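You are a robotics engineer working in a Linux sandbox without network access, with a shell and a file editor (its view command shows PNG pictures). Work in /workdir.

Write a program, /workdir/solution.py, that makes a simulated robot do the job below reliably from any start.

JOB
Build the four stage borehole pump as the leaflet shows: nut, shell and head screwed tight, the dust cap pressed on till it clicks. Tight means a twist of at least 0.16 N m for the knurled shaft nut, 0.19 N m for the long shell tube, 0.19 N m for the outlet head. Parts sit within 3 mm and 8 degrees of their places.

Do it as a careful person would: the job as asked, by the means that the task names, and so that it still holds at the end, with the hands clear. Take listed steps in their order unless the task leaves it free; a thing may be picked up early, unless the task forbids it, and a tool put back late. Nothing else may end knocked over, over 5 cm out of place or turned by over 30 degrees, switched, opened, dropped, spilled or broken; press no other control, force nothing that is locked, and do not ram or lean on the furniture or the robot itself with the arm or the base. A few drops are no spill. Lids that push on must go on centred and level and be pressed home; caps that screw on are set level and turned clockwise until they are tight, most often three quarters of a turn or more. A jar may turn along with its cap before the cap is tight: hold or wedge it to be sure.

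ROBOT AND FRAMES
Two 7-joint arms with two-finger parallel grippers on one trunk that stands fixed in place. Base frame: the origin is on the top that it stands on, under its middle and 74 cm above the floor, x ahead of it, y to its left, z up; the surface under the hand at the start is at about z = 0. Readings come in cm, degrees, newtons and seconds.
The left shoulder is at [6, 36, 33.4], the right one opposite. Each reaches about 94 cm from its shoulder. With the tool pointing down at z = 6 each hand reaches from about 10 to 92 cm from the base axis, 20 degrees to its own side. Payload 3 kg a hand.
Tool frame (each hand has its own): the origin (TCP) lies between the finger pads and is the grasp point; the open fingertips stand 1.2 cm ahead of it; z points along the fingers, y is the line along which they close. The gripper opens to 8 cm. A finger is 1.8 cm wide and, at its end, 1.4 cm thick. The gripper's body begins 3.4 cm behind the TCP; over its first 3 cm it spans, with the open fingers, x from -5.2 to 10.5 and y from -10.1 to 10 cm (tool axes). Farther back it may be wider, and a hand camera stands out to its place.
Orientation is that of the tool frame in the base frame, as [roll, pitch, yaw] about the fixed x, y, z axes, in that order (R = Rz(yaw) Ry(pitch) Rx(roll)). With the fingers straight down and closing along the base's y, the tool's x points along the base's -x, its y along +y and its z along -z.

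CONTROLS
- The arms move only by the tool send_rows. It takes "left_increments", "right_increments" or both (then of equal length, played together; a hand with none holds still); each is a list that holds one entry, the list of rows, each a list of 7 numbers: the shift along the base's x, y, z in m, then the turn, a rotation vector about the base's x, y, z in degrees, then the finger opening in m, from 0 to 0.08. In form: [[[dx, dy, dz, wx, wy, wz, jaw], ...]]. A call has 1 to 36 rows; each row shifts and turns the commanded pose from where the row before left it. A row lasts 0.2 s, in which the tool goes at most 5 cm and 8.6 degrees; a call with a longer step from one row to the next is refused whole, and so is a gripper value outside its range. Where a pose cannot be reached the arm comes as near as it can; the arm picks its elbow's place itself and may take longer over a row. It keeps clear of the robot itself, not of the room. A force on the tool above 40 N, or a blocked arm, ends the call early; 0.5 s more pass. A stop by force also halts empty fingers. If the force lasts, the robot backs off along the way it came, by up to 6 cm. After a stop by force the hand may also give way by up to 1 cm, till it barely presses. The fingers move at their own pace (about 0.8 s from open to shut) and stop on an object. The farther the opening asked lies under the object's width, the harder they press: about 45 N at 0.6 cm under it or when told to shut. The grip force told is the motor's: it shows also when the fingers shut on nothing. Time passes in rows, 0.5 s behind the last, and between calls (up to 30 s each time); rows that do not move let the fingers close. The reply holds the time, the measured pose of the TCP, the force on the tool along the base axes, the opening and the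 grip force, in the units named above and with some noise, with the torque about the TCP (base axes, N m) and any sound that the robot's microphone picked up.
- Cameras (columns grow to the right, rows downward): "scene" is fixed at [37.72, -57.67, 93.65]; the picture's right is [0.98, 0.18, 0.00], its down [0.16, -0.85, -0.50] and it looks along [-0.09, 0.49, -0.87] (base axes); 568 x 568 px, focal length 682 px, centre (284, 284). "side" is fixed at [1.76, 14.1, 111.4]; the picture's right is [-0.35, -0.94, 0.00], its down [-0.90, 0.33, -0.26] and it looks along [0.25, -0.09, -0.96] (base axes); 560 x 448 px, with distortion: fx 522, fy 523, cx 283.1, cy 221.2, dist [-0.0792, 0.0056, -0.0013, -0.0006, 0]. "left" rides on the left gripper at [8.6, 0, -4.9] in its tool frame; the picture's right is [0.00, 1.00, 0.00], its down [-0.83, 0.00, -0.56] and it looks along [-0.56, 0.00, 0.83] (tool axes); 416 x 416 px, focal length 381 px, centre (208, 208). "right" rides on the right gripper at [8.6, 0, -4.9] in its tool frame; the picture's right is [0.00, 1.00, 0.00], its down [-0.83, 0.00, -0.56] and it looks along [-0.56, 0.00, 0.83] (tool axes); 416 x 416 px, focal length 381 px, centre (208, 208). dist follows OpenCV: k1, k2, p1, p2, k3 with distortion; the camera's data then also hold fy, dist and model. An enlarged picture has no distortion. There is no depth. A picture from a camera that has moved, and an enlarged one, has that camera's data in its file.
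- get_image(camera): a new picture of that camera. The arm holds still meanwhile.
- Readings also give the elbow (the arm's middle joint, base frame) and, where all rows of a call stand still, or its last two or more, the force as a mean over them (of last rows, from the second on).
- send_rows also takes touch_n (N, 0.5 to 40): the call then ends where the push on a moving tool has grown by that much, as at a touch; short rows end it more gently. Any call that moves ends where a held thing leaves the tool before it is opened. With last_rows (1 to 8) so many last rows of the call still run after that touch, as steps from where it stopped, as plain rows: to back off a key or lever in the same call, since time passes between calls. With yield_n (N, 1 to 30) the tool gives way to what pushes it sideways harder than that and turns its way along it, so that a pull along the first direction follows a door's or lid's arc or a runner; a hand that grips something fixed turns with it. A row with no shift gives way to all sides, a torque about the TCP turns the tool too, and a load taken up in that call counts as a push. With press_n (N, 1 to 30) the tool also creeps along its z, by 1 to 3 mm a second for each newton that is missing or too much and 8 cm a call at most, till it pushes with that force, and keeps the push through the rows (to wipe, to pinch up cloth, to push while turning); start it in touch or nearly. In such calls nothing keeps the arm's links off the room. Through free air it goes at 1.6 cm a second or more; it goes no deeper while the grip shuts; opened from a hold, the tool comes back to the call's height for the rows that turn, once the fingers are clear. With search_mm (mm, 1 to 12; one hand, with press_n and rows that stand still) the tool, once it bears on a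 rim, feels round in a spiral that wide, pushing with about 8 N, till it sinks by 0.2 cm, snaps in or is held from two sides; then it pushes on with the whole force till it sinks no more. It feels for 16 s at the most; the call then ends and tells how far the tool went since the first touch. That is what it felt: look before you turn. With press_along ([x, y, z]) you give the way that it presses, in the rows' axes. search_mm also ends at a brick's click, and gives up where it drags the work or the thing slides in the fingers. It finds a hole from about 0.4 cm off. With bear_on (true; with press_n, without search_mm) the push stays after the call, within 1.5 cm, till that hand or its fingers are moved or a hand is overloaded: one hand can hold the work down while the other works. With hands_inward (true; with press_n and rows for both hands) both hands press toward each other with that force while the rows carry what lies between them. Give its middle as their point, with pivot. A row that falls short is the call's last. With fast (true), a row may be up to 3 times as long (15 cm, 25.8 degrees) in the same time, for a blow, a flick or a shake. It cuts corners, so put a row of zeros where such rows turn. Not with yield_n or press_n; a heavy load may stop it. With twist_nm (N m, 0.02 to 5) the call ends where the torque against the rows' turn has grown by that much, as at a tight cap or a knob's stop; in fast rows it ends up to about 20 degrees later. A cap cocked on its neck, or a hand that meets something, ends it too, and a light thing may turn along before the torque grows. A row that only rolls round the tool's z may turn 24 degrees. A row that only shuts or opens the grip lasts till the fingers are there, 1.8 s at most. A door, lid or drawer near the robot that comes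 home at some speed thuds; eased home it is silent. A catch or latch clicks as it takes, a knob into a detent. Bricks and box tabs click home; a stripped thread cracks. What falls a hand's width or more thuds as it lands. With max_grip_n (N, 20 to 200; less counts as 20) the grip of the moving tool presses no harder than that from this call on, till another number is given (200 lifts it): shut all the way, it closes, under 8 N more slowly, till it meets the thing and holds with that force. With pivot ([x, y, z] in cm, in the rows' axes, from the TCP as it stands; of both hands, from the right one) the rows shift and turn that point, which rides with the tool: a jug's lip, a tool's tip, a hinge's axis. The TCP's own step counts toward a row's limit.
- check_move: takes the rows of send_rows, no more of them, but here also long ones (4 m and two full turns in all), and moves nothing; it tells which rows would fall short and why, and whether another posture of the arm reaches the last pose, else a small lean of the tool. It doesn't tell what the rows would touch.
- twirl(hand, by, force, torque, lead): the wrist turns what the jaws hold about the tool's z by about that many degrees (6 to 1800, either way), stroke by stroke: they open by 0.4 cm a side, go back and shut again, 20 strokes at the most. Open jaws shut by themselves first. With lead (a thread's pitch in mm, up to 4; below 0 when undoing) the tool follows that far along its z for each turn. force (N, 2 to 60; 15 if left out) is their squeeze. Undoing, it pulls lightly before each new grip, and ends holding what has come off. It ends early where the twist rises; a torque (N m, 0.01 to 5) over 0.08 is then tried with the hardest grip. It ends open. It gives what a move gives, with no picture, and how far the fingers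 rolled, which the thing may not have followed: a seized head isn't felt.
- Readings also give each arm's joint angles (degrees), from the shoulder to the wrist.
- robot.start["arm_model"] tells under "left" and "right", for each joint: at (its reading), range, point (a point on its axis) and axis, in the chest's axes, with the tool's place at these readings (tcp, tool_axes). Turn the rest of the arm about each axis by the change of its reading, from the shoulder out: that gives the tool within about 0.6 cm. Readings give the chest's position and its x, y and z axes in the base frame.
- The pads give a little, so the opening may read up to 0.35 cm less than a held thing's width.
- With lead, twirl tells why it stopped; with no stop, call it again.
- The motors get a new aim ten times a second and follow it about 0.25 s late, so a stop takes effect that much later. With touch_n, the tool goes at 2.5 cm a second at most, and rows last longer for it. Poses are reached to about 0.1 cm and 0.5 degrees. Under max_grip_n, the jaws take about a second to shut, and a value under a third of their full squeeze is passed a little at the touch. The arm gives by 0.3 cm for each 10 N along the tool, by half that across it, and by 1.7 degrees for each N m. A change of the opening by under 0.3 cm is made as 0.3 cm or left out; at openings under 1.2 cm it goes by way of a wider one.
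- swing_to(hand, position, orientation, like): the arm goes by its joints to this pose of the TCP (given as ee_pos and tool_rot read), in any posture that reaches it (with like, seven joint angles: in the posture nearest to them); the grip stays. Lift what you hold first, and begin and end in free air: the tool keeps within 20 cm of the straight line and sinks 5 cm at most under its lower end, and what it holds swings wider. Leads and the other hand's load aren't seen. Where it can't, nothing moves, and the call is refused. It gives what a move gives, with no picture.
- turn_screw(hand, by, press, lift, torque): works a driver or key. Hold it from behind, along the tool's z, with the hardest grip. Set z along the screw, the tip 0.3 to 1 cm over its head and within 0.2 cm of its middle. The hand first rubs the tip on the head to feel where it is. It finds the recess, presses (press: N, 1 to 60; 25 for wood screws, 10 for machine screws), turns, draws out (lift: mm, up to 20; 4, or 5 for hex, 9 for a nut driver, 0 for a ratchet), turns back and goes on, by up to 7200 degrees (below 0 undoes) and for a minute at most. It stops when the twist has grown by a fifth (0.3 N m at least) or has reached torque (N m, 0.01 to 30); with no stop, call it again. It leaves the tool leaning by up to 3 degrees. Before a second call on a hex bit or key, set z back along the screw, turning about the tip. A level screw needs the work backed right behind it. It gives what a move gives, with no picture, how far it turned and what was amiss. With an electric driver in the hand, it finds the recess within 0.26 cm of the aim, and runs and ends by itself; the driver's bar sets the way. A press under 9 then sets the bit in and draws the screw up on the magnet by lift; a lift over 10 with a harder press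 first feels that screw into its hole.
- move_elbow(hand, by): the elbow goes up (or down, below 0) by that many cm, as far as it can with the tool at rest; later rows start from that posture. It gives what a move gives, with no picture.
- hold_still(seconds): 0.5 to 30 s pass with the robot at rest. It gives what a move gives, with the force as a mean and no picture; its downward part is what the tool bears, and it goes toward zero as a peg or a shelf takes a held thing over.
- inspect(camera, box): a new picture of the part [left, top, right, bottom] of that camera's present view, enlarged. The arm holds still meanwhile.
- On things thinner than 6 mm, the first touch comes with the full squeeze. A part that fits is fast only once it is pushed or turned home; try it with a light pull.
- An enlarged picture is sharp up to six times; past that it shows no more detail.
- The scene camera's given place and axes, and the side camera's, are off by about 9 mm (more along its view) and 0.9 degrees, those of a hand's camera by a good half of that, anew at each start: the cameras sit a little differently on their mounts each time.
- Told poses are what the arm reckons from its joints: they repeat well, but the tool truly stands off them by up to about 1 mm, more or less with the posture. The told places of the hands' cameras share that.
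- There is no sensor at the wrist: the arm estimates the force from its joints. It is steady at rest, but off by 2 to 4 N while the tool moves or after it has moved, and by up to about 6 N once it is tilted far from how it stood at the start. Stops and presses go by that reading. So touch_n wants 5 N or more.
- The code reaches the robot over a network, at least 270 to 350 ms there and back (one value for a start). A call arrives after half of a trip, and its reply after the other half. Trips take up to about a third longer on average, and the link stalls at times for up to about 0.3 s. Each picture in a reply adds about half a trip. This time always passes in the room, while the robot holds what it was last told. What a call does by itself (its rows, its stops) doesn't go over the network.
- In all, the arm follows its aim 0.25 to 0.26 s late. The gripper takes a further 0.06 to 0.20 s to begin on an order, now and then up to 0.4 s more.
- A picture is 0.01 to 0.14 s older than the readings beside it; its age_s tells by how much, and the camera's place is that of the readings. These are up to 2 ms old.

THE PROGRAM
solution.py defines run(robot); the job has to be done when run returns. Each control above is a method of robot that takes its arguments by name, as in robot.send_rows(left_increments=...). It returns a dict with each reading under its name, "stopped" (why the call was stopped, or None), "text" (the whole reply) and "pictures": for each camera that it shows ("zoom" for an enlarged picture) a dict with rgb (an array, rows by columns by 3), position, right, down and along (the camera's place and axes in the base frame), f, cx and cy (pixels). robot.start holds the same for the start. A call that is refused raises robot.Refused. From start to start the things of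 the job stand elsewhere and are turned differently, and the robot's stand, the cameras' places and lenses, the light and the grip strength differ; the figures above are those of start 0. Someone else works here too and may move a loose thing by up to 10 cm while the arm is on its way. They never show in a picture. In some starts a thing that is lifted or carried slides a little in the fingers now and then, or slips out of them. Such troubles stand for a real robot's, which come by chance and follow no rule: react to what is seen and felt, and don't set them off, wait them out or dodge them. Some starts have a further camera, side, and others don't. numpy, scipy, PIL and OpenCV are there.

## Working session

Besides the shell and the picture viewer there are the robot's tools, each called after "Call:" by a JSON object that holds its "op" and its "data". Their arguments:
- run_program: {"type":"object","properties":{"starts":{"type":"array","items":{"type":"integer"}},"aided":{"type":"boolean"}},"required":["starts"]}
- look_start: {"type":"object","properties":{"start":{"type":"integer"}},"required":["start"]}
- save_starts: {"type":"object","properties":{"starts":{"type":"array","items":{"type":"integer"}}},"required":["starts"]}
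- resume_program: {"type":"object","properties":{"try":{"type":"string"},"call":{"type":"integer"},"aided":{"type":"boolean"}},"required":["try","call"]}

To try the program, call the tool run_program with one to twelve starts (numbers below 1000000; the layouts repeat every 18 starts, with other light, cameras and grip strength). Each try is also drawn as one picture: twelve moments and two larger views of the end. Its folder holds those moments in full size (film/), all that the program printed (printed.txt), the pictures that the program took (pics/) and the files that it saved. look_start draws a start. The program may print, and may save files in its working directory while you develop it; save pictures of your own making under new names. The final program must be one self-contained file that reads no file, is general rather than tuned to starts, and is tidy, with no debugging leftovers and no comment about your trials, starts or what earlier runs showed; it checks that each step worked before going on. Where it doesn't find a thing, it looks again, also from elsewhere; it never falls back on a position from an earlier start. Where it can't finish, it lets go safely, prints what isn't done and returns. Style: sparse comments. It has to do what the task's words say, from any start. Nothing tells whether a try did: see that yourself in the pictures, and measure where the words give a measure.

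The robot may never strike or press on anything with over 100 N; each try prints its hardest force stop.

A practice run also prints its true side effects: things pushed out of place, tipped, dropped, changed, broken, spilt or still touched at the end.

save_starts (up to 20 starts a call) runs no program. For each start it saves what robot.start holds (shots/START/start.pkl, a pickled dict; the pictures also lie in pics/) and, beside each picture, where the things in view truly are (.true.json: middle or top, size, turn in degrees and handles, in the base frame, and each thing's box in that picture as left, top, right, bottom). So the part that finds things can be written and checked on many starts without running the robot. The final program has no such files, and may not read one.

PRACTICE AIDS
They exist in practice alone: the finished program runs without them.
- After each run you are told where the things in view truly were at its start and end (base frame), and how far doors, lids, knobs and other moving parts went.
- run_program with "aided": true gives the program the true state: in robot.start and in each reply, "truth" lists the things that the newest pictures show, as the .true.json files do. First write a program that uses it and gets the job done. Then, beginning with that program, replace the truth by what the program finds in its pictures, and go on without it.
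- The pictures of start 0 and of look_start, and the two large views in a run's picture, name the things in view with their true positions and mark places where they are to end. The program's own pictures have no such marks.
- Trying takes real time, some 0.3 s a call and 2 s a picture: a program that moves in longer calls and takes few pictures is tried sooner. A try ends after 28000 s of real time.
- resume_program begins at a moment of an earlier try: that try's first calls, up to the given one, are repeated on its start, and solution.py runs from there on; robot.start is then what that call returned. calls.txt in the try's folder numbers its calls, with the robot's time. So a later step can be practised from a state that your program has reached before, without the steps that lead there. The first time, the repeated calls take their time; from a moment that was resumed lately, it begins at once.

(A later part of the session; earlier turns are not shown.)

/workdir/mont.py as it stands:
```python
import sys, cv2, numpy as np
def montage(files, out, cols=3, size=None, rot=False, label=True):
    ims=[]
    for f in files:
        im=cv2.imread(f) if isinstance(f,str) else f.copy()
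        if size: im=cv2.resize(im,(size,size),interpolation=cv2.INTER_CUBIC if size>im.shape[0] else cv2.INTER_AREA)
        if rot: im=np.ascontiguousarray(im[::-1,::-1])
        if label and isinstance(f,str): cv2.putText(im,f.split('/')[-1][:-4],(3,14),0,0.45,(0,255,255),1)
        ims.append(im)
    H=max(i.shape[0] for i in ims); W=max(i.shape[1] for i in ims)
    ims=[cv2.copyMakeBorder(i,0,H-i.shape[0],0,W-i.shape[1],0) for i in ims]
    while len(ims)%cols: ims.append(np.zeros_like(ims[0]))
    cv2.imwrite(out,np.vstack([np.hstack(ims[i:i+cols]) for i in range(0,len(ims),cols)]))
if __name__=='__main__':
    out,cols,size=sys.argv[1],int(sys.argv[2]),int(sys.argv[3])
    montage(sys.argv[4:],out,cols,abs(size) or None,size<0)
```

View /workdir/v/a.png

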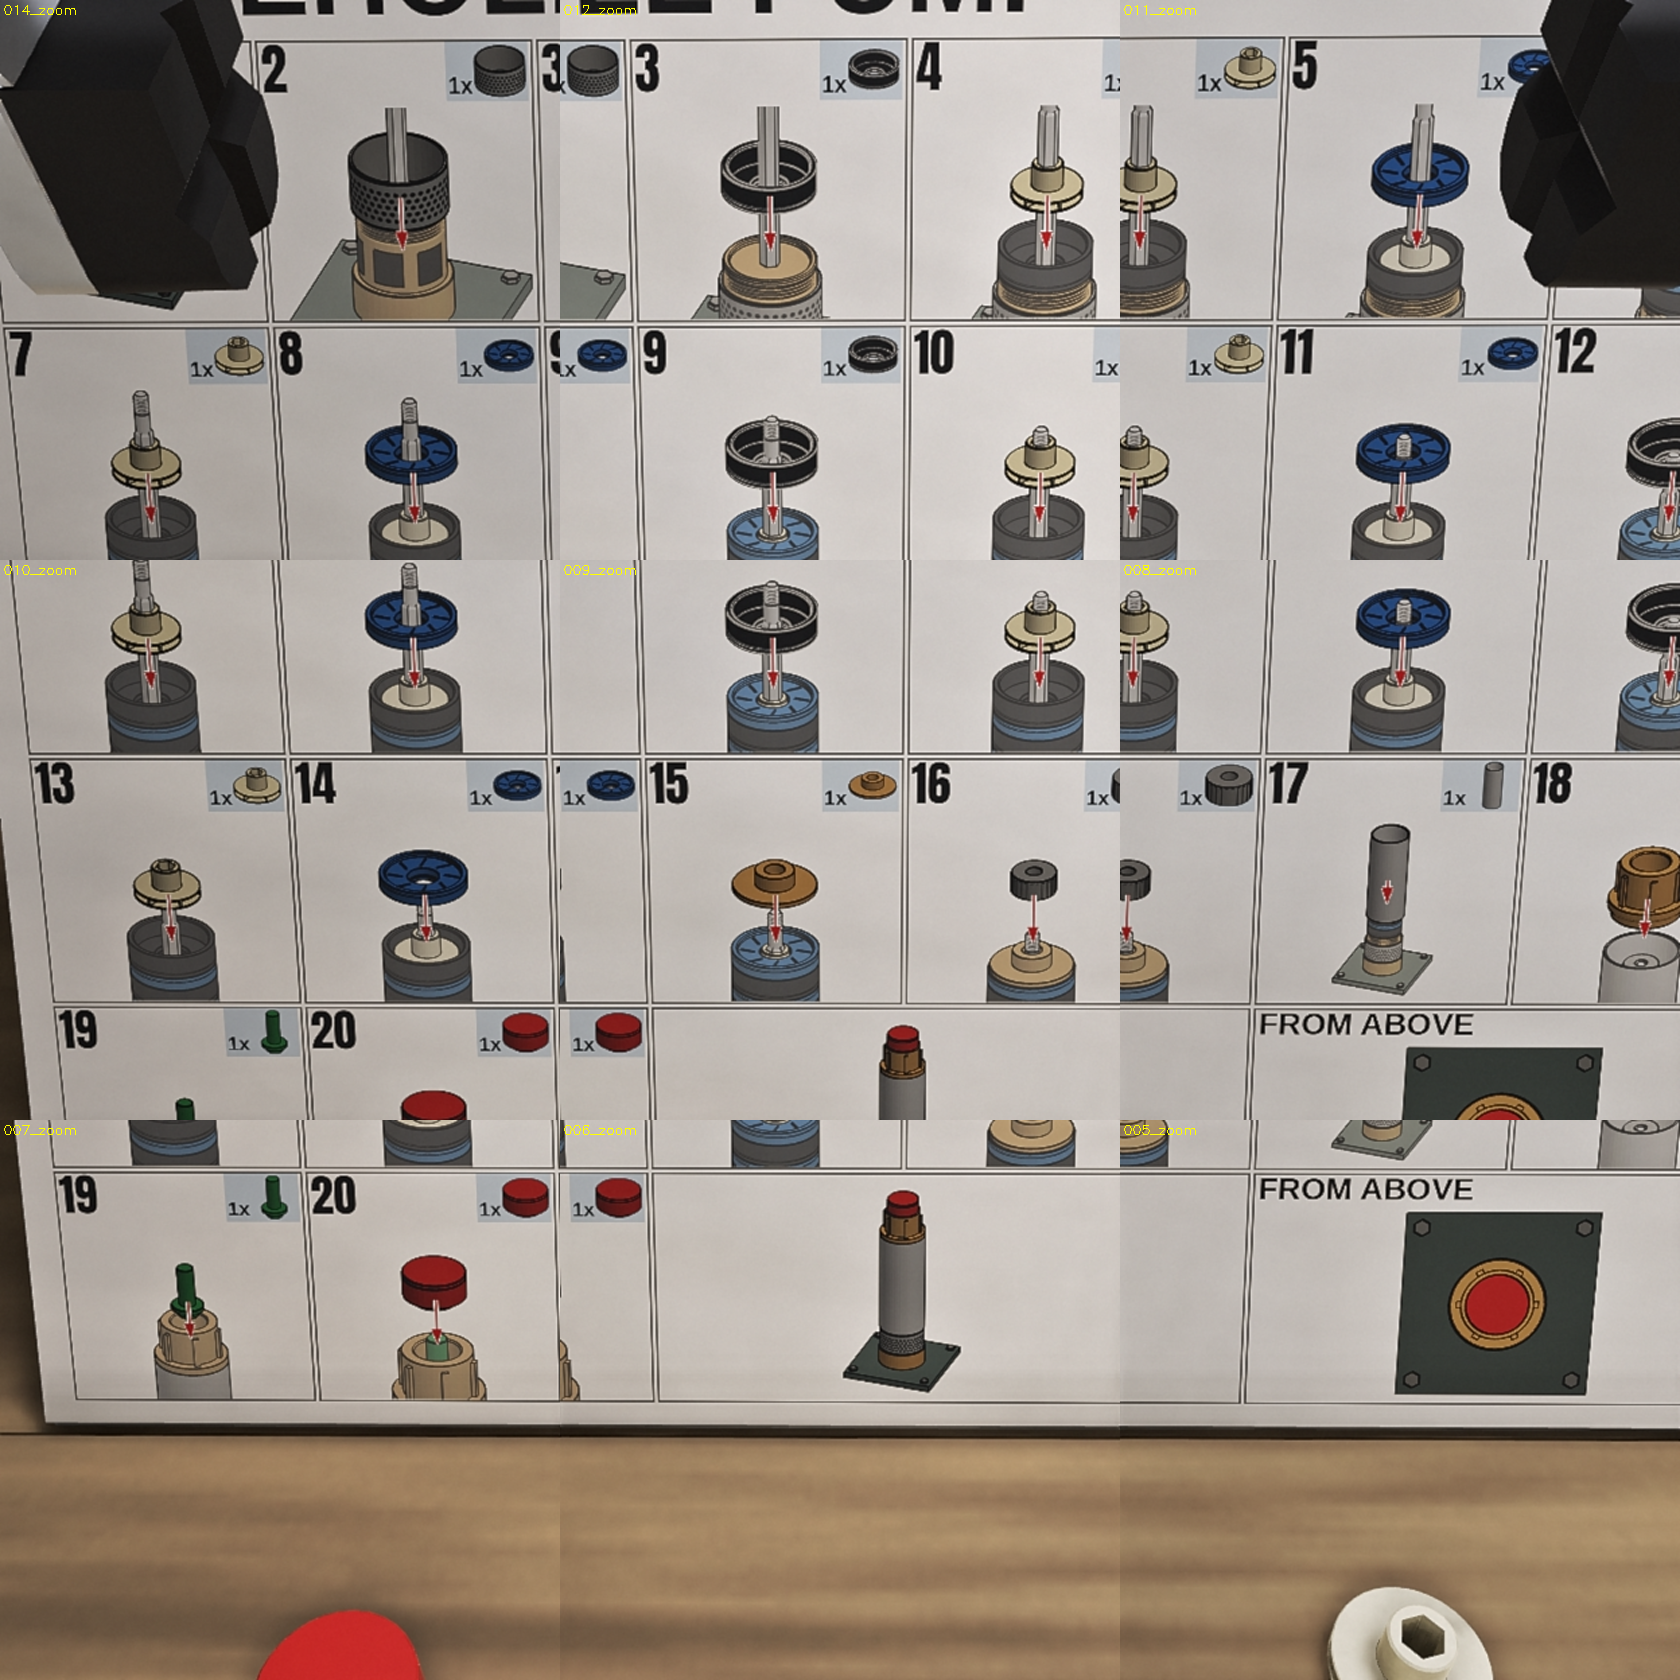

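View /workdir/v/b.png

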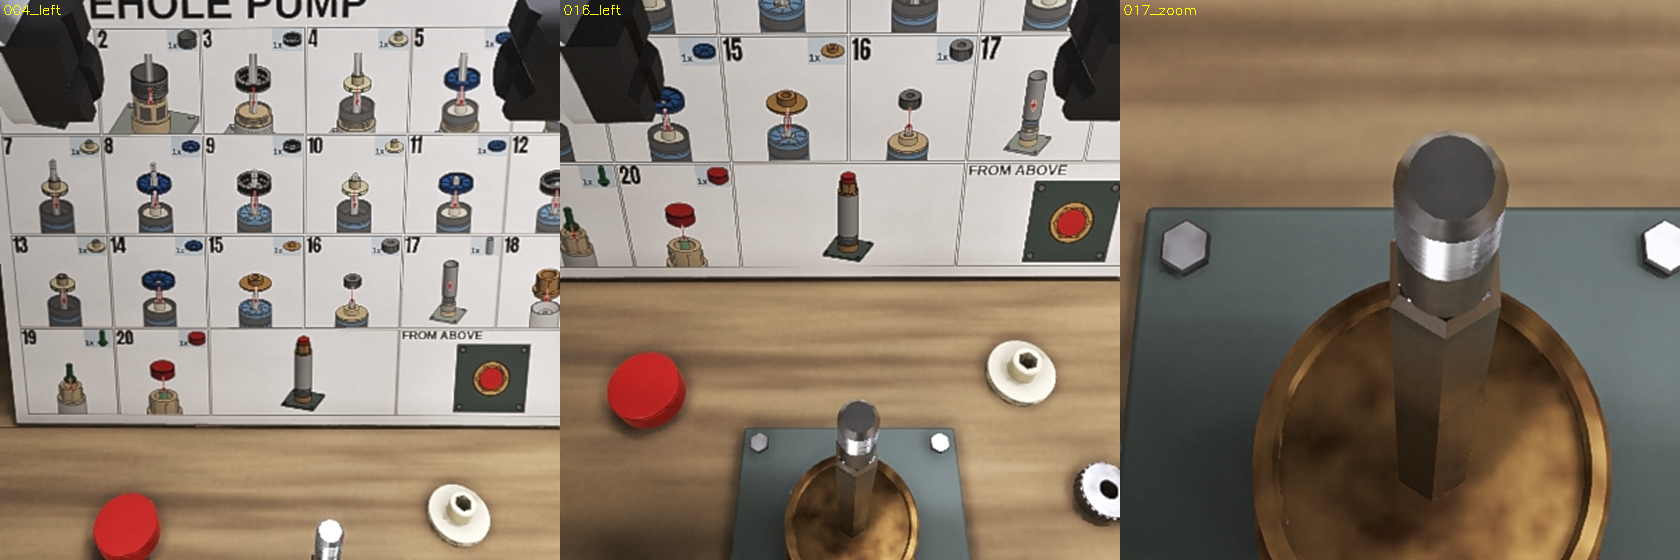

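```bash
cd /workdir; cat > dev.py <<'E'
import numpy as np, pickle, os
from scipy.spatial.transform import Rotation as Rot
DOWN = Rot.from_euler('xyz', [-180,0,180], degrees=True)
CAMP = np.array([8.6,0,-4.9])
a=np.radians(34.2)
CAMR = np.array([[0,1,0],[-np.cos(a),0,-np.sin(a)],[-np.sin(a),0,np.cos(a)]]).T
def unit(v): v=np.array(v,float); return v/np.linalg.norm(v)
class Dev:
    def __init__(s, robot):
        s.robot=robot; s.r=robot.start; s.jaw={h:s.r[h+'_grip_width']/100 for h in('left','right')}; s.log=[]
    def pose(s,h):
        return np.array(s.r[h+'_ee_pos']), Rot.from_euler('xyz', s.r[h+'_tool_rot'], degrees=True)
    def show(s,h,tag=''):
        r=s.r
        print(tag,'t',r['t'],h,r[h+'_ee_pos'],r[h+'_tool_rot'],'F',r[h+'_contact_force'],'T',r[h+'_wrist_torque'],'w',r[h+'_grip_width'],r[h+'_finger_force'],'q',r[h+'_joint angles'],'STOP '+str(r['stopped']) if r['stopped'] else '')
        known=('t:','left_','right_','chest ','left joints','right joints')
        for l in r['text'].split('\n'):
            if not l.startswith(known): print('    >>',l)
    def rows(s,h,rows,tag='',**k):
        s.r=s.robot.send_rows(**{h+'_increments':[[[float(x) for x in r] for r in rows]]},**k); s.show(h,tag); return s.r
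    def move(s,h,p,R=None,jaw=None,step=4.5,tag='',**k):
        p0,R0=s.pose(h)
        if R is None: R=R0
        if jaw is not None: s.jaw[h]=jaw/100
        d=(np.array(p)-p0)/100; w=(R*R0.inv()).as_rotvec(degrees=True)
        n=int(max(1,np.ceil(np.linalg.norm(d)*100/step),np.ceil(np.linalg.norm(w)/8)))
        rows=[list(d/n)+list(w/n)+[s.jaw[h]]]*n
        for i in range(0,n,36): s.rows(h,rows[i:i+36],tag,**k)
        return s.r
    def grip(s,h,w,**k):
        s.jaw[h]=w/100; return s.rows(h,[[0]*6+[w/100]],'grip',**k)
    def view_pose(s,target,az,el,dist):
        az,el=np.radians([az,el])
        along=np.array([np.cos(az)*np.cos(el),np.sin(az)*np.cos(el),-np.sin(el)])
        right=np.array([-np.sin(az),np.cos(az),0])
        Rc=np.array([right,np.cross(along,right),along]).T
        Rt=Rc@CAMR.T
        return np.array(target)-along*dist-Rt@CAMP, Rot.from_matrix(Rt)
    def snap(s,cam,tag,box=None):
        r=s.robot.inspect(camera=cam,box=[int(b) for b in box]) if box is not None else s.robot.get_image(camera=cam)
        pic=list(r['pictures'].values())[0]
        s.log.append(dict(tag=tag,cam=cam,pic=pic,r={k:v for k,v in s.r.items() if k not in('pictures',)},truth=r.get('truth')))
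        import cv2; os.makedirs('my',exist_ok=True); cv2.imwrite(f'my/{tag}.png',pic['rgb'][...,::-1])
        return pic
    def zoom_at(s,cam,tag,P,half):
        p,R=s.pose(cam); Rc=R.as_matrix()@CAMR; c=p+R.apply(CAMP); q=Rc.T@(np.array(P)-c)
        u,v=208+380.6*q[:2]/q[2]; hh=max(35,380.6*half/q[2])
        u,v=np.clip([u,v],hh,416-hh)
        return s.snap(cam,tag,[u-hh,v-hh,u+hh,v+hh])
    def save(s): pickle.dump(s.log,open('log.pkl','wb'))
E
python3 - <<'E'
import pickle,numpy as np
d=pickle.load(open('/workdir/shots/0/start.pkl','rb'))
def back(p,u,v,z):
    r=p['along']+p['right']*(u-p['cx'])/p['f']+p['down']*(v-p['cy'])/p['f']
    return p['position']+r*(z-p['position'][2])/r[2]
p=d['pictures']['scene']
print(back(p,356,255,0.5),back(p,272,308,2),back(p,320,103,2.7), back(p,290,247,0.8))
p=d['pictures']['side']
print(back(p,268,192,0.5),back(p,343,215,2),back(p,133,259,2.7),back(p,213,175,1),back(p,289,233,0.8),back(p,116,237,2.7),back(p,150,280,2.7))
E
```

```text
[38.38909797  2.1135708   0.5       ] [ 27.10180325 -10.60524666   2.        ] [27.69046898 31.75349436  2.7       ] [27.68893463  1.48175968  0.8       ]
[37.61275135  4.43549721  0.5       ] [26.4946274  -8.97057774  2.        ] [32.77930047 36.49952034  2.7       ] [45.51800622 14.70034143  1.        ] [27.06720613  3.36374914  0.8       ] [38.65695032 38.59100538  2.7       ] [27.23480712 34.39479731  2.7       ]
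```

```bash
cd /workdir; cat > solution.py <<'E'
import sys; sys.path.insert(0,'/workdir')
from dev import *
def run(robot):
    d=Dev(robot)
    d.move('right',[35,-45,35],DOWN)
    d.rows('right',[[0]*6+[.08]],'zero')
    d.rows('right',[[0.001,0,0,0,0,0,.08]],'1mm')
    d.rows('right',[[0.001,0,0,0,0,0,.08]],'1mm')
    d.rows('right',[[-0.001,0,0,0,0,0,.08]],'-1mm')
    d.rows('right',[[0]*6+[.08]]*5,'zero')
    B=np.array([38.2,4.2,0])
    h='left'
    d.move(h,[40,15,35],DOWN)
    for i,(az,el,dist) in enumerate([(-30,45,28),(-30,15,28),(-60,8,26),(-90,30,28)]):
        d.move(h,*d.view_pose(B+[0,0,14 if el<20 else 10],az,el,dist))
        d.snap(h,f'base{i}')
        d.zoom_at(h,f'base{i}_top',B+[0,0,14],3)
        d.zoom_at(h,f'base{i}_mid',B+[0,0,5],4)
    d.move(h,[40,15,35],DOWN)
    parts=dict(sleeve=[25.7,20.9,1.4],bowl=[35.1,14.2,.8],diff=[36.2,25.2,.5],cap=[46,14.5,1],tube=[33,36.5,2.7])
    for n,P in parts.items():
        for el in (80,35):
            d.move(h,*d.view_pose(P,-10,el,20 if el>50 else 26))
            d.zoom_at(h,f'{n}{el}',P,3.5 if n!='tube' else 8)
    d.move(h,[45,35,35],DOWN)
    h='right'
    parts=dict(imp=[27.2,-25.3,.9],valve=[32.7,-17.5,2.1],nut=[40.8,-8.4,.6],head=[27,-9,2])
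    for n,P in parts.items():
        for el in (80,35):
            d.move(h,*d.view_pose(P,30,el,20 if el>50 else 22))
            d.zoom_at(h,f'{n}{el}',P,3.5)
    d.save()
E
```

```text
(no output)
```

Call:
{"op": "run_program", "data": {"starts": [0]}}

```text
start 0: the program ran to its end; ended at 76 s after 61 calls; force stops 0; side effects: none; picture: runs/003_start0/film.png
truly, at the start (base frame, cm): strainer sleeve middle [25.7, 20.9, 1.4], turned -80.0 degrees; stage bowl middle [11.4, -8.1, 0.8], turned 74.0 degrees; stage impeller middle [47.3, -5.7, 0.9], turned 15.0 degrees; diffuser plate middle [19.4, 36.0, 0.5], turned 58.0 degrees; stage bowl middle [27.6, 3.3, 0.8], turned -58.0 degrees; stage impeller middle [37.9, -36.4, 0.9], turned -25.0 degrees; diffuser plate middle [36.2, 25.2, 0.5], turned 114.0 degrees; stage bowl middle [35.1, 14.2, 0.8], turned 64.0 degrees; stage impeller middle [27.2, -25.3, 0.9], turned 167.0 degrees; diffuser plate middle [3.7, -21.6, 0.5], turned -147.0 degrees; stage bowl middle [11.3, 6.8, 0.8], turned -146.0 degrees; stage impeller middle [35.0, -4.5, 0.9], turned -165.0 degrees; diffuser plate middle [41.3, -17.5, 0.5], turned -23.0 degrees; top bearing middle [14.0, 19.0, 0.7], turned 58.0 degrees; check valve middle [32.7, -17.5, 2.1], turned -96.0 degrees; knurled shaft nut middle [40.8, -8.4, 0.6], turned -108.0 degrees
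truly, at the end (base frame, cm): strainer sleeve middle [25.7, 20.9, 1.4], turned -80.0 degrees; stage bowl middle [11.4, -8.1, 0.8], turned 74.0 degrees; stage impeller middle [47.3, -5.7, 0.9], turned 15.0 degrees; diffuser plate middle [19.4, 36.0, 0.5], turned 58.0 degrees; stage bowl middle [27.6, 3.3, 0.8], turned -58.0 degrees; stage impeller middle [37.9, -36.4, 0.9], turned -25.0 degrees; diffuser plate middle [36.2, 25.2, 0.5], turned 114.0 degrees; stage bowl middle [35.1, 14.2, 0.8], turned 64.0 degrees; stage impeller middle [27.2, -25.3, 0.9], turned 167.0 degrees; diffuser plate middle [3.7, -21.6, 0.5], turned -147.0 degrees; stage bowl middle [11.3, 6.8, 0.8], turned -146.0 degrees; stage impeller middle [35.0, -4.5, 0.9], turned -165.0 degrees; diffuser plate middle [41.3, -17.5, 0.5], turned -23.0 degrees; top bearing middle [14.0, 19.0, 0.7], turned 58.0 degrees; check valve middle [32.7, -17.5, 2.1], turned -96.0 degrees; knurled shaft nut middle [40.8, -8.4, 0.6], turned -108.0 degrees
38, 36.95, 15.09] [-179.8, -7.3, 170.0] F [-0.8, 0.9, -0.1] T [-0.21, 0.08, -0.26] w 8.0 0.0 q [-53.1, -61.3, 72.1, 173.4, 62.4, 67.9, -53.5] 
    >> left hand out of reach, approached as far as the arm can: row 3 (row 3: joint 4 at its end (1 is at the shoulder); short by 1.9 cm and 6.0 degrees)
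 t 55.1 left [45.04, 35.07, 35.04] [179.9, -0.6, -180.0] F [-1.5, 4.1, -0.2] T [-0.72, 0.0, -0.04] w 8.0 0.0 q [-70.5, -59.3, 56.4, 140.2, 45.5, 85.3, -38.1] 
 t 57.5 right [29.17, -24.19, 12.63] [179.9, -24.4, -149.9] F [1.4, -1.6, -0.2] T [0.27, 0.18, 0.22] w 8.0 0.0 q [22.4, -10.8, 5.4, 164.7, 0.1, 50.4, -2.6] 
 t 62.3 right [26.18, -25.9, 12.43] [179.9, -9.1, -150.2] F [0.5, -0.6, 0.7] T [0.33, 0.09, 0.22] w 8.0 0.1 q [-29.2, -88.9, 88.8, 173.8, 81.5, 94.7, -53.0] 
    >> right hand out of reach, approached as far as the arm can: row 3 (row 3: joint 4 at its end (1 is at the shoulder); short by 1.8 cm and 8.0 degrees)
 t 64.0 right [27.0, -25.02, 12.53] [180.0, -10.5, -150.3] F [-0.2, -1.8, -0.5] T [0.18, 0.09, 0.32] w 8.0 0.1 q [-32.2, -86.8, 88.2, 170.9, 79.3, 93.5, -52.8] 
    >> right hand out of reach, approached as far as the arm can: row 1 (row 1: the arm would meet the robot's body; short by 3.1 cm and 4.0 degrees)
 t 65.7 right [26.77, -24.43, 12.7] [179.8, -5.6, -150.0] F [0.0, -0.5, -1.2] T [0.17, 0.06, 0.21] w 8.0 0.0 q [-26.9, -97.0, 90.7, 173.9, 87.2, 100.5, -51.4] 
    >> right hand out of reach, approached as far as the arm can: row 1 (row 1: joint 2, 4 at its end (1 is at the shoulder); short by 0.4 cm and 3.0 degrees)
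 t 67.3 right [28.23, -23.0, 12.66] [179.9, -7.4, -149.9] F [-1.2, -1.6, -1.0] T [0.14, 0.06, 0.24] w 8.0 0.0 q [-32.2, -92.7, 89.3, 169.1, 84.1, 97.5, -51.9] 
    >> right hand out of reach, approached as far as the arm can: row 1 (row 1: the arm would meet the robot's body; short by 1.8 cm and 1.0 degrees)
 t 69.8 right [33.65, -12.5, 11.68] [179.9, 20.8, -150.2] F [1.9, -1.6, -0.7] T [0.3, 0.04, 0.31] w 8.0 0.1 q [-24.5, -80.6, 99.1, 165.2, 111.1, 63.1, -44.3] 
 t 73.1 right [29.07, -7.81, 13.68] [-179.8, -24.1, -149.9] F [-0.3, -1.7, -1.6] T [0.32, 0.02, 0.25] w 8.0 0.2 q [-44.4, -46.2, 93.7, 142.4, 51.0, 76.7, -21.7] 
 t 75.6 right [22.01, -11.88, 13.21] [179.7, 10.6, -150.2] F [2.2, 0.5, 0.9] T [0.3, 0.55, 0.43] w 8.0 0.0 q [4.0, -65.9, 87.0, 173.8, 88.7, 56.5, -21.3] 
    >> right hand out of reach, approached as far as the arm can: row 5 (row 5: joint 4 at its end (1 is at the shoulder); short by 0.7 cm and 3.0 degrees)
```

```bash
cd /workdir; head -8 runs/003_start0/printed.txt | cut -c1-200; D=runs/003_start0/my; ls $D; python3 mont.py v/a.png 4 -420 $D/base{0,1,2,3}.png $D/base{0,1,2,3}_top.png $D/base{0,1,2,3}_mid.png; python3 mont.py v/b.png 4 -420 $D/{sleeve,bowl,diff,cap,tube,imp,valve,nut}{80,35}.png
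```

```text
 t 2.9 right [35.13, -44.98, 35.1] [-180.0, 0.0, 180.0] F [1.7, -0.4, -1.4] T [0.19, 0.09, 0.19] w 8.0 0.0 q [-1.9, -47.7, -13.2, 156.2, -10.3, 71.1, -7.5] 
zero t 4.8 right [35.01, -45.0, 35.09] [-180.0, 0.0, 180.0] F [1.8, 0.0, -1.5] T [0.2, 0.24, 0.29] w 8.0 0.0 q [-1.9, -47.9, -13.3, 156.3, -10.4, 71.1, -7.5] 
1mm t 5.9 right [35.14, -44.96, 35.05] [-180.0, 0.0, 180.0] F [1.6, 0.2, -1.4] T [0.18, 0.14, 0.5] w 8.0 0.0 q [-1.9, -47.7, -13.2, 156.2, -10.3, 71.0, -7.5] 
1mm t 7.0 right [35.25, -45.05, 35.06] [-180.0, -0.1, 180.0] F [0.9, 0.1, -0.7] T [0.07, 0.19, 0.5] w 8.0 0.1 q [-1.8, -47.4, -13.3, 156.0, -10.3, 70.9, -7.5] 
-1mm t 8.2 right [35.12, -45.09, 35.06] [-180.0, 0.0, 180.0] F [1.5, -0.4, -0.6] T [0.21, 0.22, 0.26] w 8.0 0.1 q [-1.9, -47.6, -13.4, 156.2, -10.4, 71.0, -7.6] 
zero t 10.1 right [35.12, -45.08, 35.05] [-180.0, 0.0, 180.0] F [1.4, -0.4, -0.6] T [0.2, 0.2, 0.28] w 8.0 0.2 q [-1.9, -47.6, -13.4, 156.2, -10.4, 71.0, -7.6] 
 t 12.1 left [39.97, 14.99, 35.02] [-180.0, 0.0, 180.0] F [-1.0, 0.4, -1.4] T [-0.24, 0.17, -0.04] w 8.0 0.0 q [13.8, -28.1, 16.3, 143.0, 8.4, 64.3, 24.7] 
 t 13.8 left [29.12, 9.5, 26.63] [180.0, 11.0, 150.0] F [-1.4, 3.0, -2.1] T [-0.36, 0.0, 0.16] w 8.0 0.0 q [31.1, -38.0, 21.9, 165.7, 14.8, 40.7, 9.3] 
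base0.png
base0_mid.png
base0_top.png
base1.png
base1_mid.png
base1_top.png
base2.png
base2_mid.png
base2_top.png
base3.png
base3_mid.png
base3_top.png
bowl35.png
bowl80.png
cap35.png
cap80.png
diff35.png
diff80.png
head35.png
head80.png
imp35.png
imp80.png
nut35.png
nut80.png
sleeve35.png
sleeve80.png
tube35.png
tube80.png
valve35.png
valve80.png
```

View /workdir/v/a.png

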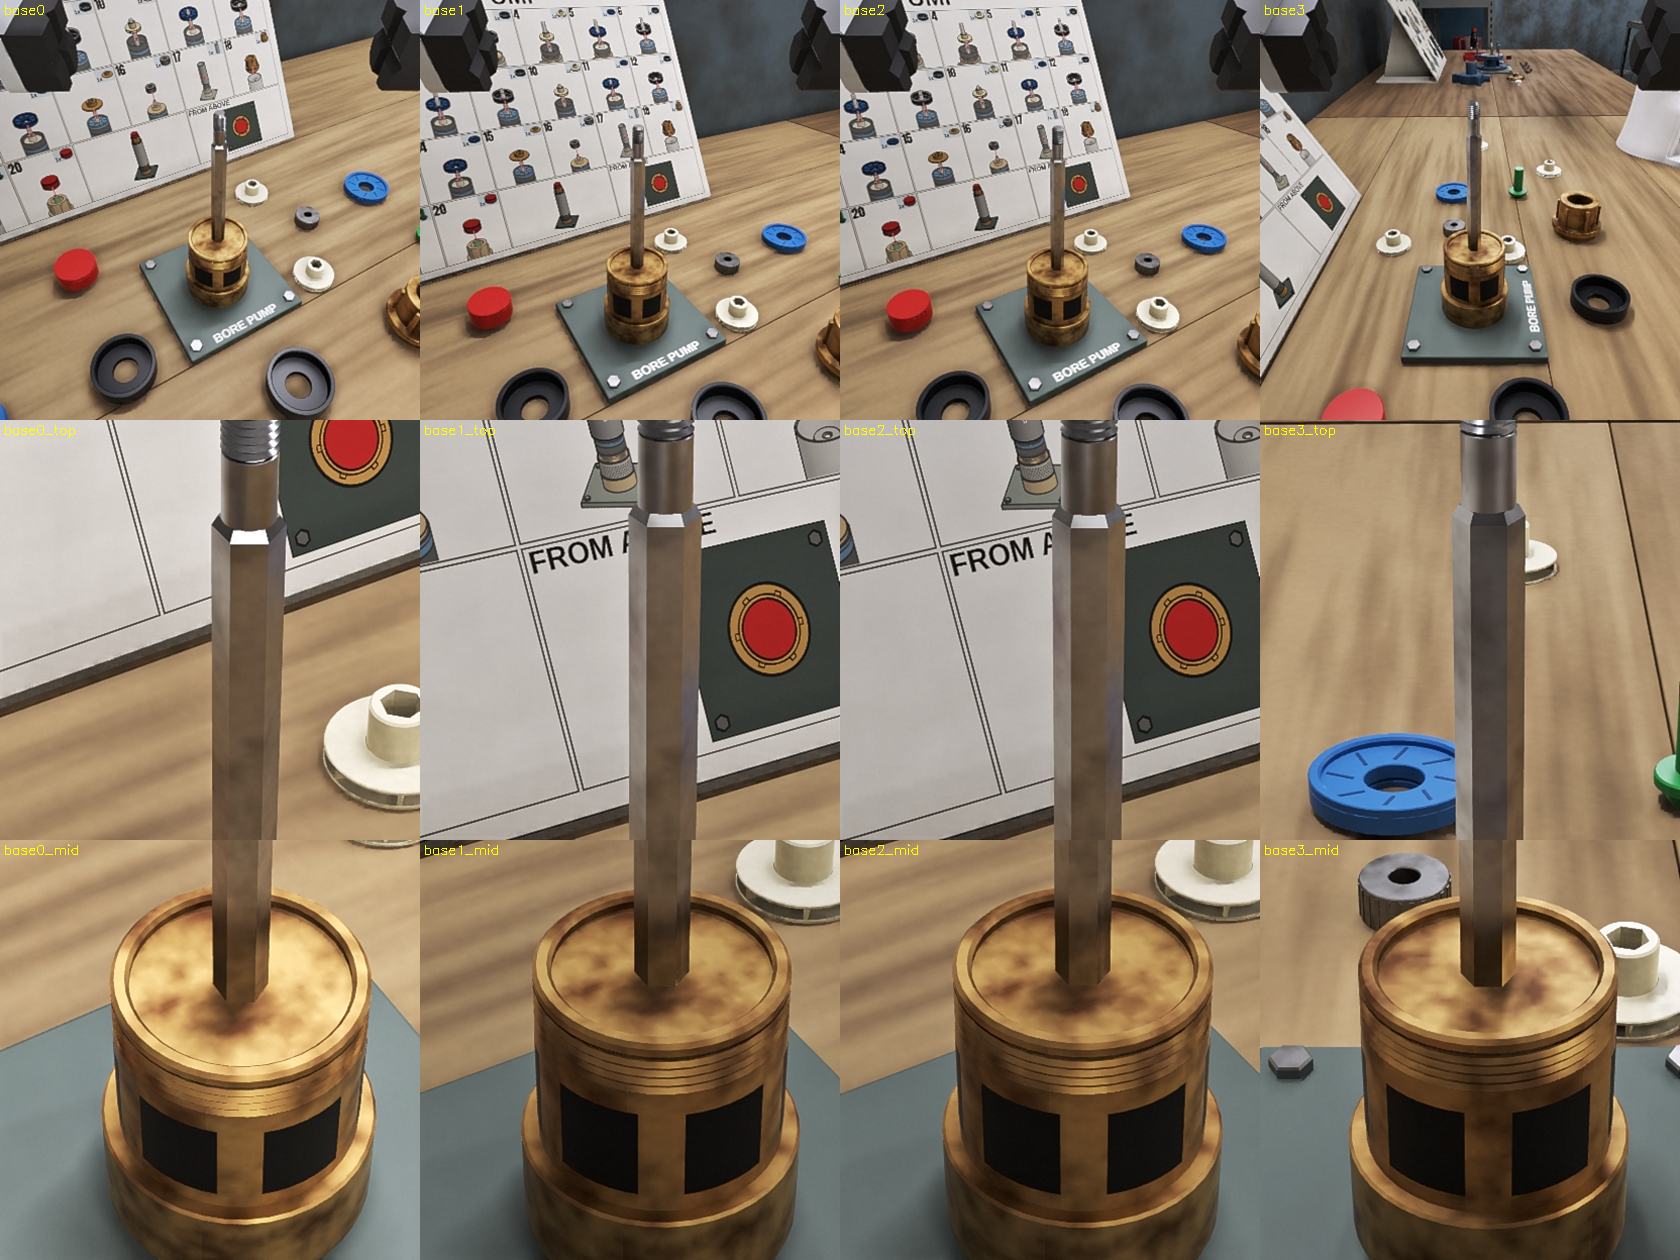

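View /workdir/v/b.png

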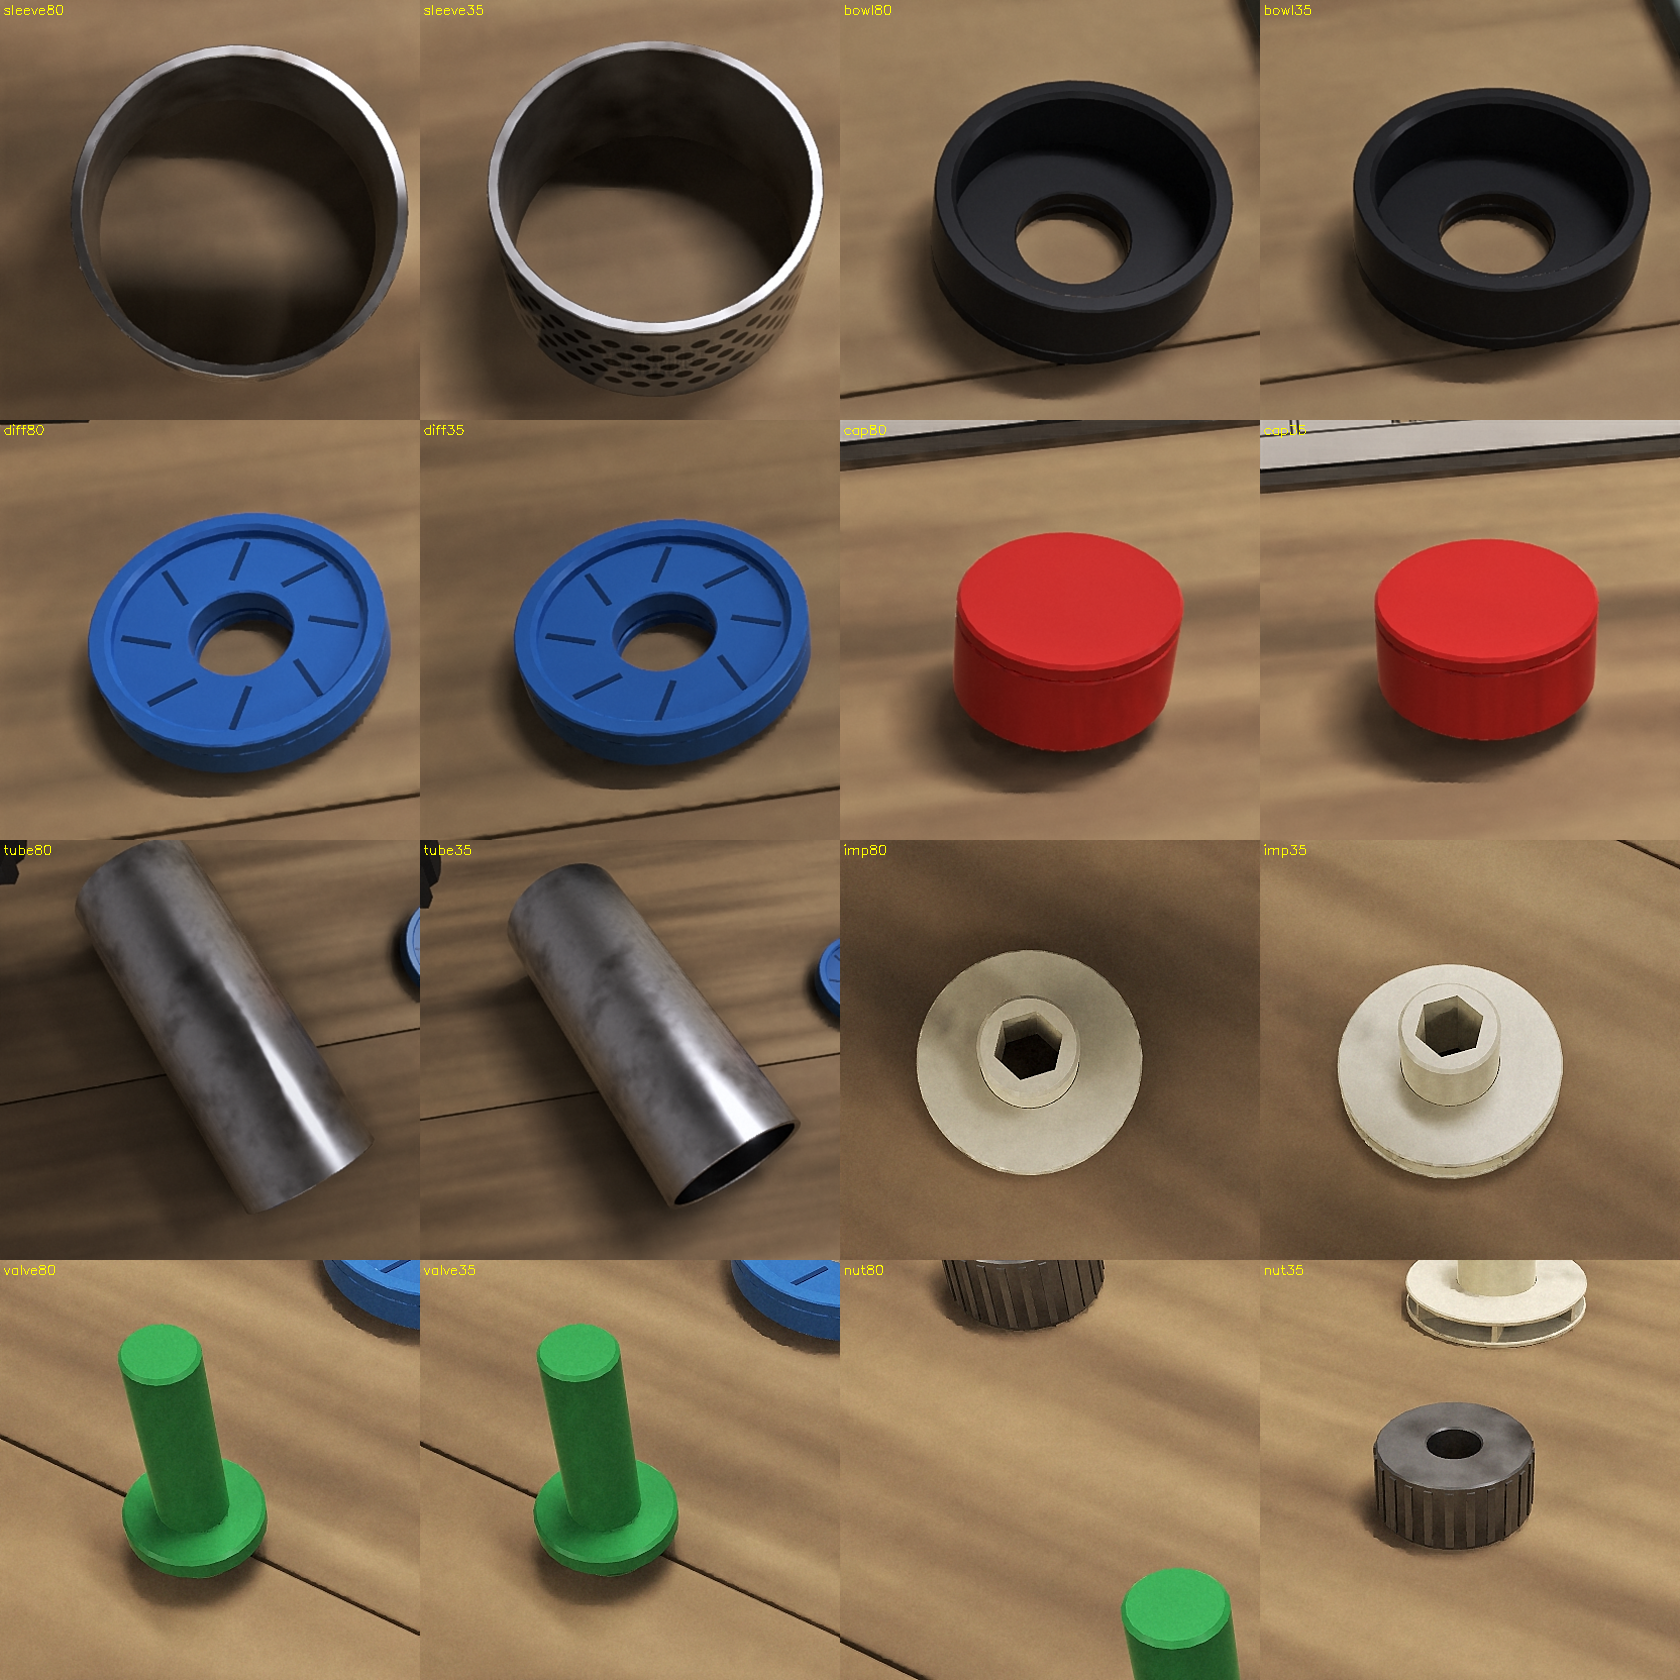

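View /workdir/runs/003_start0/film.png

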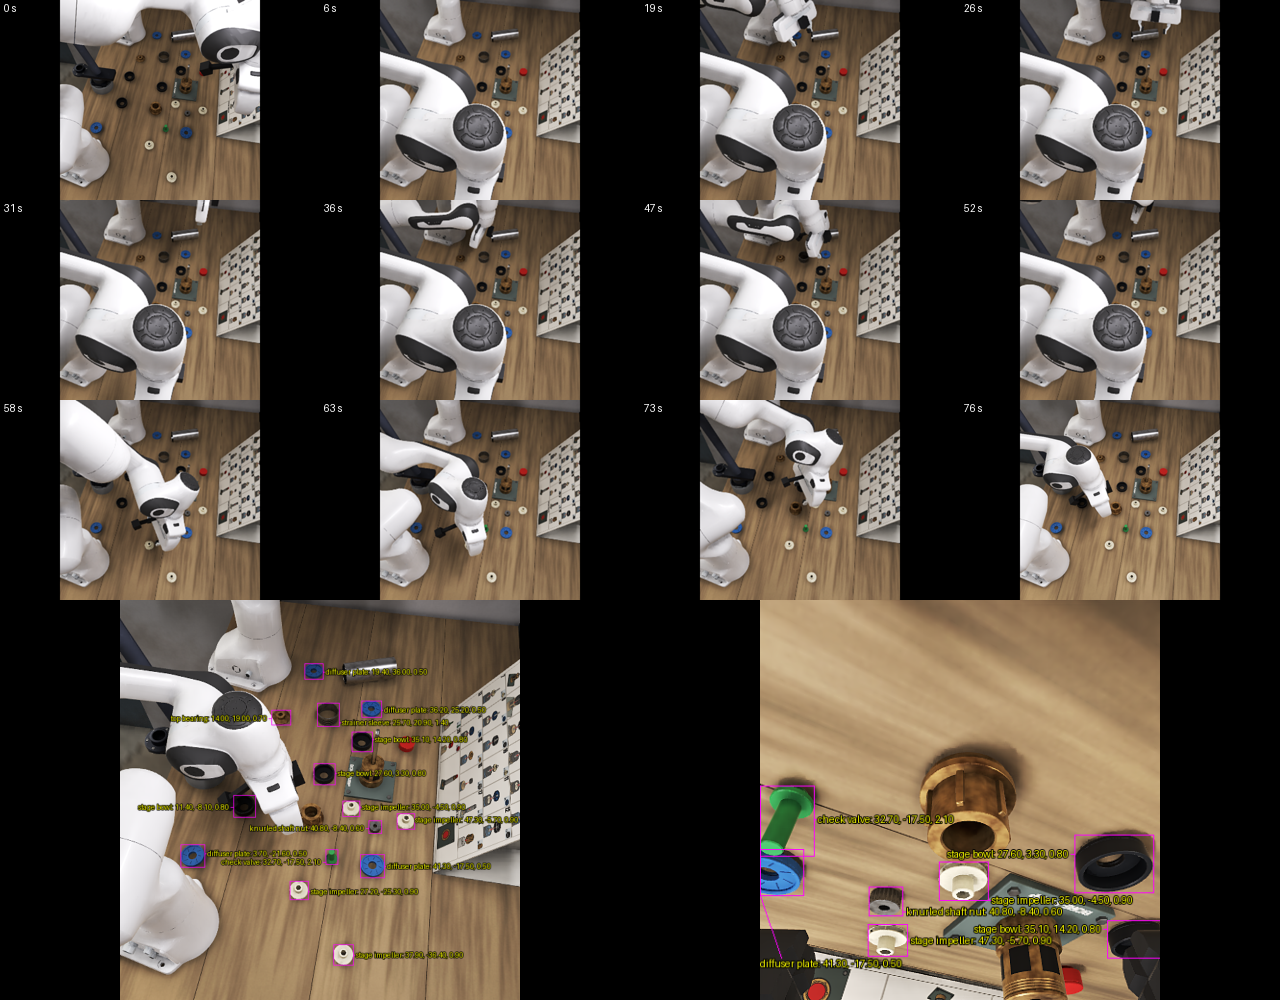

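```bash
cd /workdir; sed -n 8,32p runs/003_start0/printed.txt | cut -c1-220; ls runs/003_start0/film; python3 - <<'E'
import pickle,numpy as np
np.set_printoptions(precision=3,suppress=True,linewidth=150)
for s in (0,1,5):
    d=pickle.load(open(f'/workdir/shots/{s}/start.pkl','rb'))
    from scipy.spatial.transform import Rotation as Rot
    for h in('left','right'):
        R=Rot.from_euler('xyz',d[h+'_tool_rot'],degrees=True).as_matrix(); p=d['pictures'][h]
        print(s,h,R.T@(p['position']-d[h+'_ee_pos']),R.T@p['right'],R.T@p['along'], np.array(d['arm_model'][h]['tcp'])+d['chest position']-d[h+'_ee_pos'],d['arm_model'][h]['point'][0])
E
```

```text
 t 13.8 left [29.12, 9.5, 26.63] [180.0, 11.0, 150.0] F [-1.4, 3.0, -2.1] T [-0.36, 0.0, 0.16] w 8.0 0.0 q [31.1, -38.0, 21.9, 165.7, 14.8, 40.7, 9.3] 
 t 18.7 left [26.23, 11.1, 24.91] [-179.7, 25.7, 150.3] F [-2.1, 1.7, -0.8] T [-0.44, -0.33, -0.02] w 8.0 0.2 q [1.0, -98.5, 73.3, 173.9, 84.5, 76.6, -23.2] 
    >> left hand out of reach, approached as far as the arm can: row 3 (row 3: joint 2, 4 at its end (1 is at the shoulder); short by 2.0 cm and 8.0 degrees)
 t 21.5 left [26.33, 11.06, 24.9] [180.0, 25.8, 149.7] F [-1.5, 0.9, -0.6] T [-0.46, -0.2, 0.06] w 8.0 0.1 q [0.8, -98.3, 73.5, 173.8, 84.7, 76.3, -23.8] 
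    >> left hand out of reach, approached as far as the arm can: row 1 (row 1: joint 2, 4 at its end (1 is at the shoulder); short by 1.8 cm and 7.0 degrees)
 t 25.8 left [38.2, 18.61, 23.35] [179.9, 26.1, 89.8] F [-3.0, 0.6, -1.2] T [-0.45, -0.18, 0.1] w 8.0 0.1 q [-45.6, -57.3, 63.0, 159.1, 77.4, 81.1, -122.2] 
 t 30.9 left [39.97, 15.02, 34.91] [-179.8, -0.4, -179.7] F [-1.6, 2.8, -1.1] T [-0.47, -0.04, -0.06] w 8.0 0.2 q [-46.6, -65.4, 58.8, 138.4, 51.2, 90.5, -11.6] 
 t 33.2 left [28.02, 20.46, 13.16] [179.8, -24.4, 169.8] F [-0.8, 1.7, -0.2] T [-0.48, 0.19, 0.15] w 8.0 0.0 q [-44.3, -57.9, 84.6, 158.4, 60.0, 83.8, -26.5] 
 t 35.6 left [23.45, 21.21, 13.71] [179.9, -8.7, 170.0] F [-3.7, 2.5, 0.3] T [-0.35, -0.3, 0.04] w 8.0 0.1 q [-19.8, -98.4, 86.8, 173.7, 84.1, 106.6, -24.3] 
    >> left hand out of reach, approached as far as the arm can: row 3 (row 3: joint 2, 4 at its end (1 is at the shoulder); short by 2.3 cm and 7.0 degrees)
 t 37.2 left [26.17, 19.72, 13.5] [179.8, -11.7, 170.0] F [-2.7, 2.6, -1.9] T [-0.7, 0.05, 0.24] w 8.0 0.1 q [-30.6, -90.9, 85.7, 166.4, 80.4, 102.2, -27.8] 
    >> left hand out of reach, approached as far as the arm can: row 1 (row 1: the arm would meet the robot's body; short by 0.9 cm and 1.0 degrees)
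 t 39.3 left [25.33, 18.25, 13.78] [179.6, 1.1, 169.7] F [-0.6, 1.4, -1.0] T [-0.16, 0.15, 0.12] w 8.0 0.1 q [-13.3, -96.5, 89.2, 173.6, 89.9, 95.4, -17.1] 
    >> left hand out of reach, approached as far as the arm can: row 3 (row 3: joint 4 at its end (1 is at the shoulder); short by 0.8 cm and 7.0 degrees)
 t 41.2 left [28.68, 19.89, 13.4] [-180.0, -5.1, 170.0] F [-2.8, 1.2, -1.6] T [-0.24, -0.12, 0.09] w 8.0 0.0 q [-30.8, -87.9, 86.6, 167.2, 83.8, 93.2, -28.1] 
    >> left hand out of reach, approached as far as the arm can: row 2 (row 2: the arm would meet the robot's body; short by 3.7 cm and 6.0 degrees)
 t 43.2 left [27.81, 21.58, 13.5] [-179.9, 0.8, 169.9] F [-1.9, 1.9, -0.5] T [-0.46, -0.25, 0.14] w 8.0 0.0 q [-22.5, -94.4, 89.3, 173.9, 90.1, 93.7, -26.4] 
    >> left hand out of reach, approached as far as the arm can: row 2 (row 2: joint 4 at its end (1 is at the shoulder); short by 2.1 cm and 6.0 degrees)
 t 44.9 left [29.91, 20.78, 13.46] [179.9, -1.9, 170.0] F [-2.5, 1.8, 0.1] T [-0.35, -0.08, -0.08] w 8.0 0.0 q [-31.5, -89.5, 87.5, 168.1, 86.4, 91.6, -29.7] 
    >> left hand out of reach, approached as far as the arm can: row 1 (row 1: the arm would meet the robot's body; short by 2.2 cm and 3.0 degrees)
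 t 47.0 left [34.54, 16.48, 14.31] [180.0, 20.7, 170.2] F [-0.4, 1.0, -0.5] T [-0.33, 0.21, 0.02] w 8.0 0.1 q [-23.5, -84.1, 95.1, 168.2, 101.9, 64.0, -23.7] 
 t 50.3 left [35.4, 36.16, 14.49] [-179.9, -24.0, 169.6] F [-1.6, 1.2, 0.1] T [-0.28, -0.05, 0.0] w 8.0 0.1 q [-75.4, -54.8, 85.3, 154.7, 49.0, 75.3, -48.7] 
 t 52.4 left [30.38, 36.95, 15.09] [-179.8, -7.3, 170.0] F [-0.8, 0.9, -0.1] T [-0.21, 0.08, -0.26] w 8.0 0.0 q [-53.1, -61.3, 72.1, 173.4, 62.4, 67.9, -53.5] 
    >> left hand out of reach, approached as far as the arm can: row 3 (row 3: joint 4 at its end (1 is at the shoulder); short by 1.9 cm and 6.0 degrees)
 t 55.1 left [45.04, 35.07, 35.04] [179.9, -0.6, -180.0] F [-1.5, 4.1, -0.2] T [-0.72, 0.0, -0.04] w 8.0 0.0 q [-70.5, -59.3, 56.4, 140.2, 45.5, 85.3, -38.1] 
00_0s.png
01_6s.png
02_19s.png
03_26s.png
04_31s.png
05_36s.png
06_47s.png
07_52s.png
08_58s.png
09_63s.png
10_73s.png
11_76s.png
0 left [ 8.63 -0.03 -4.98] [0.002 1.    0.001] [-0.562 -0.     0.827] [-0.02 -0.02  0.05] [6.0, 36.0, 0.0]
0 right [ 8.69  0.02 -4.9 ] [0.001 1.    0.002] [-0.562 -0.001  0.827] [-0.01  0.    0.02] [6.0, -36.0, 0.0]
1 left [ 8.61 -0.01 -4.96] [0. 1. 0.] [-0.561  0.     0.828] [-0.01  0.    0.03] [6.0, 36.0, 0.0]
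1 right [ 8.62   0.077 -4.88 ] [ 0.001  1.    -0.001] [-0.561  0.001  0.828] [0.   0.02 0.  ] [6.0, -36.0, 0.0]
5 left [ 8.58  0.01 -4.94] [-0.002  1.    -0.001] [-0.562 -0.     0.827] [-0.01  0.03 -0.01] [6.0, 36.0, 0.0]
5 right [ 8.67  -0.125 -4.83 ] [-0.001  1.    -0.001] [-0.562  0.     0.827] [-0.01  0.01 -0.01] [6.0, -36.0, 0.0]
```

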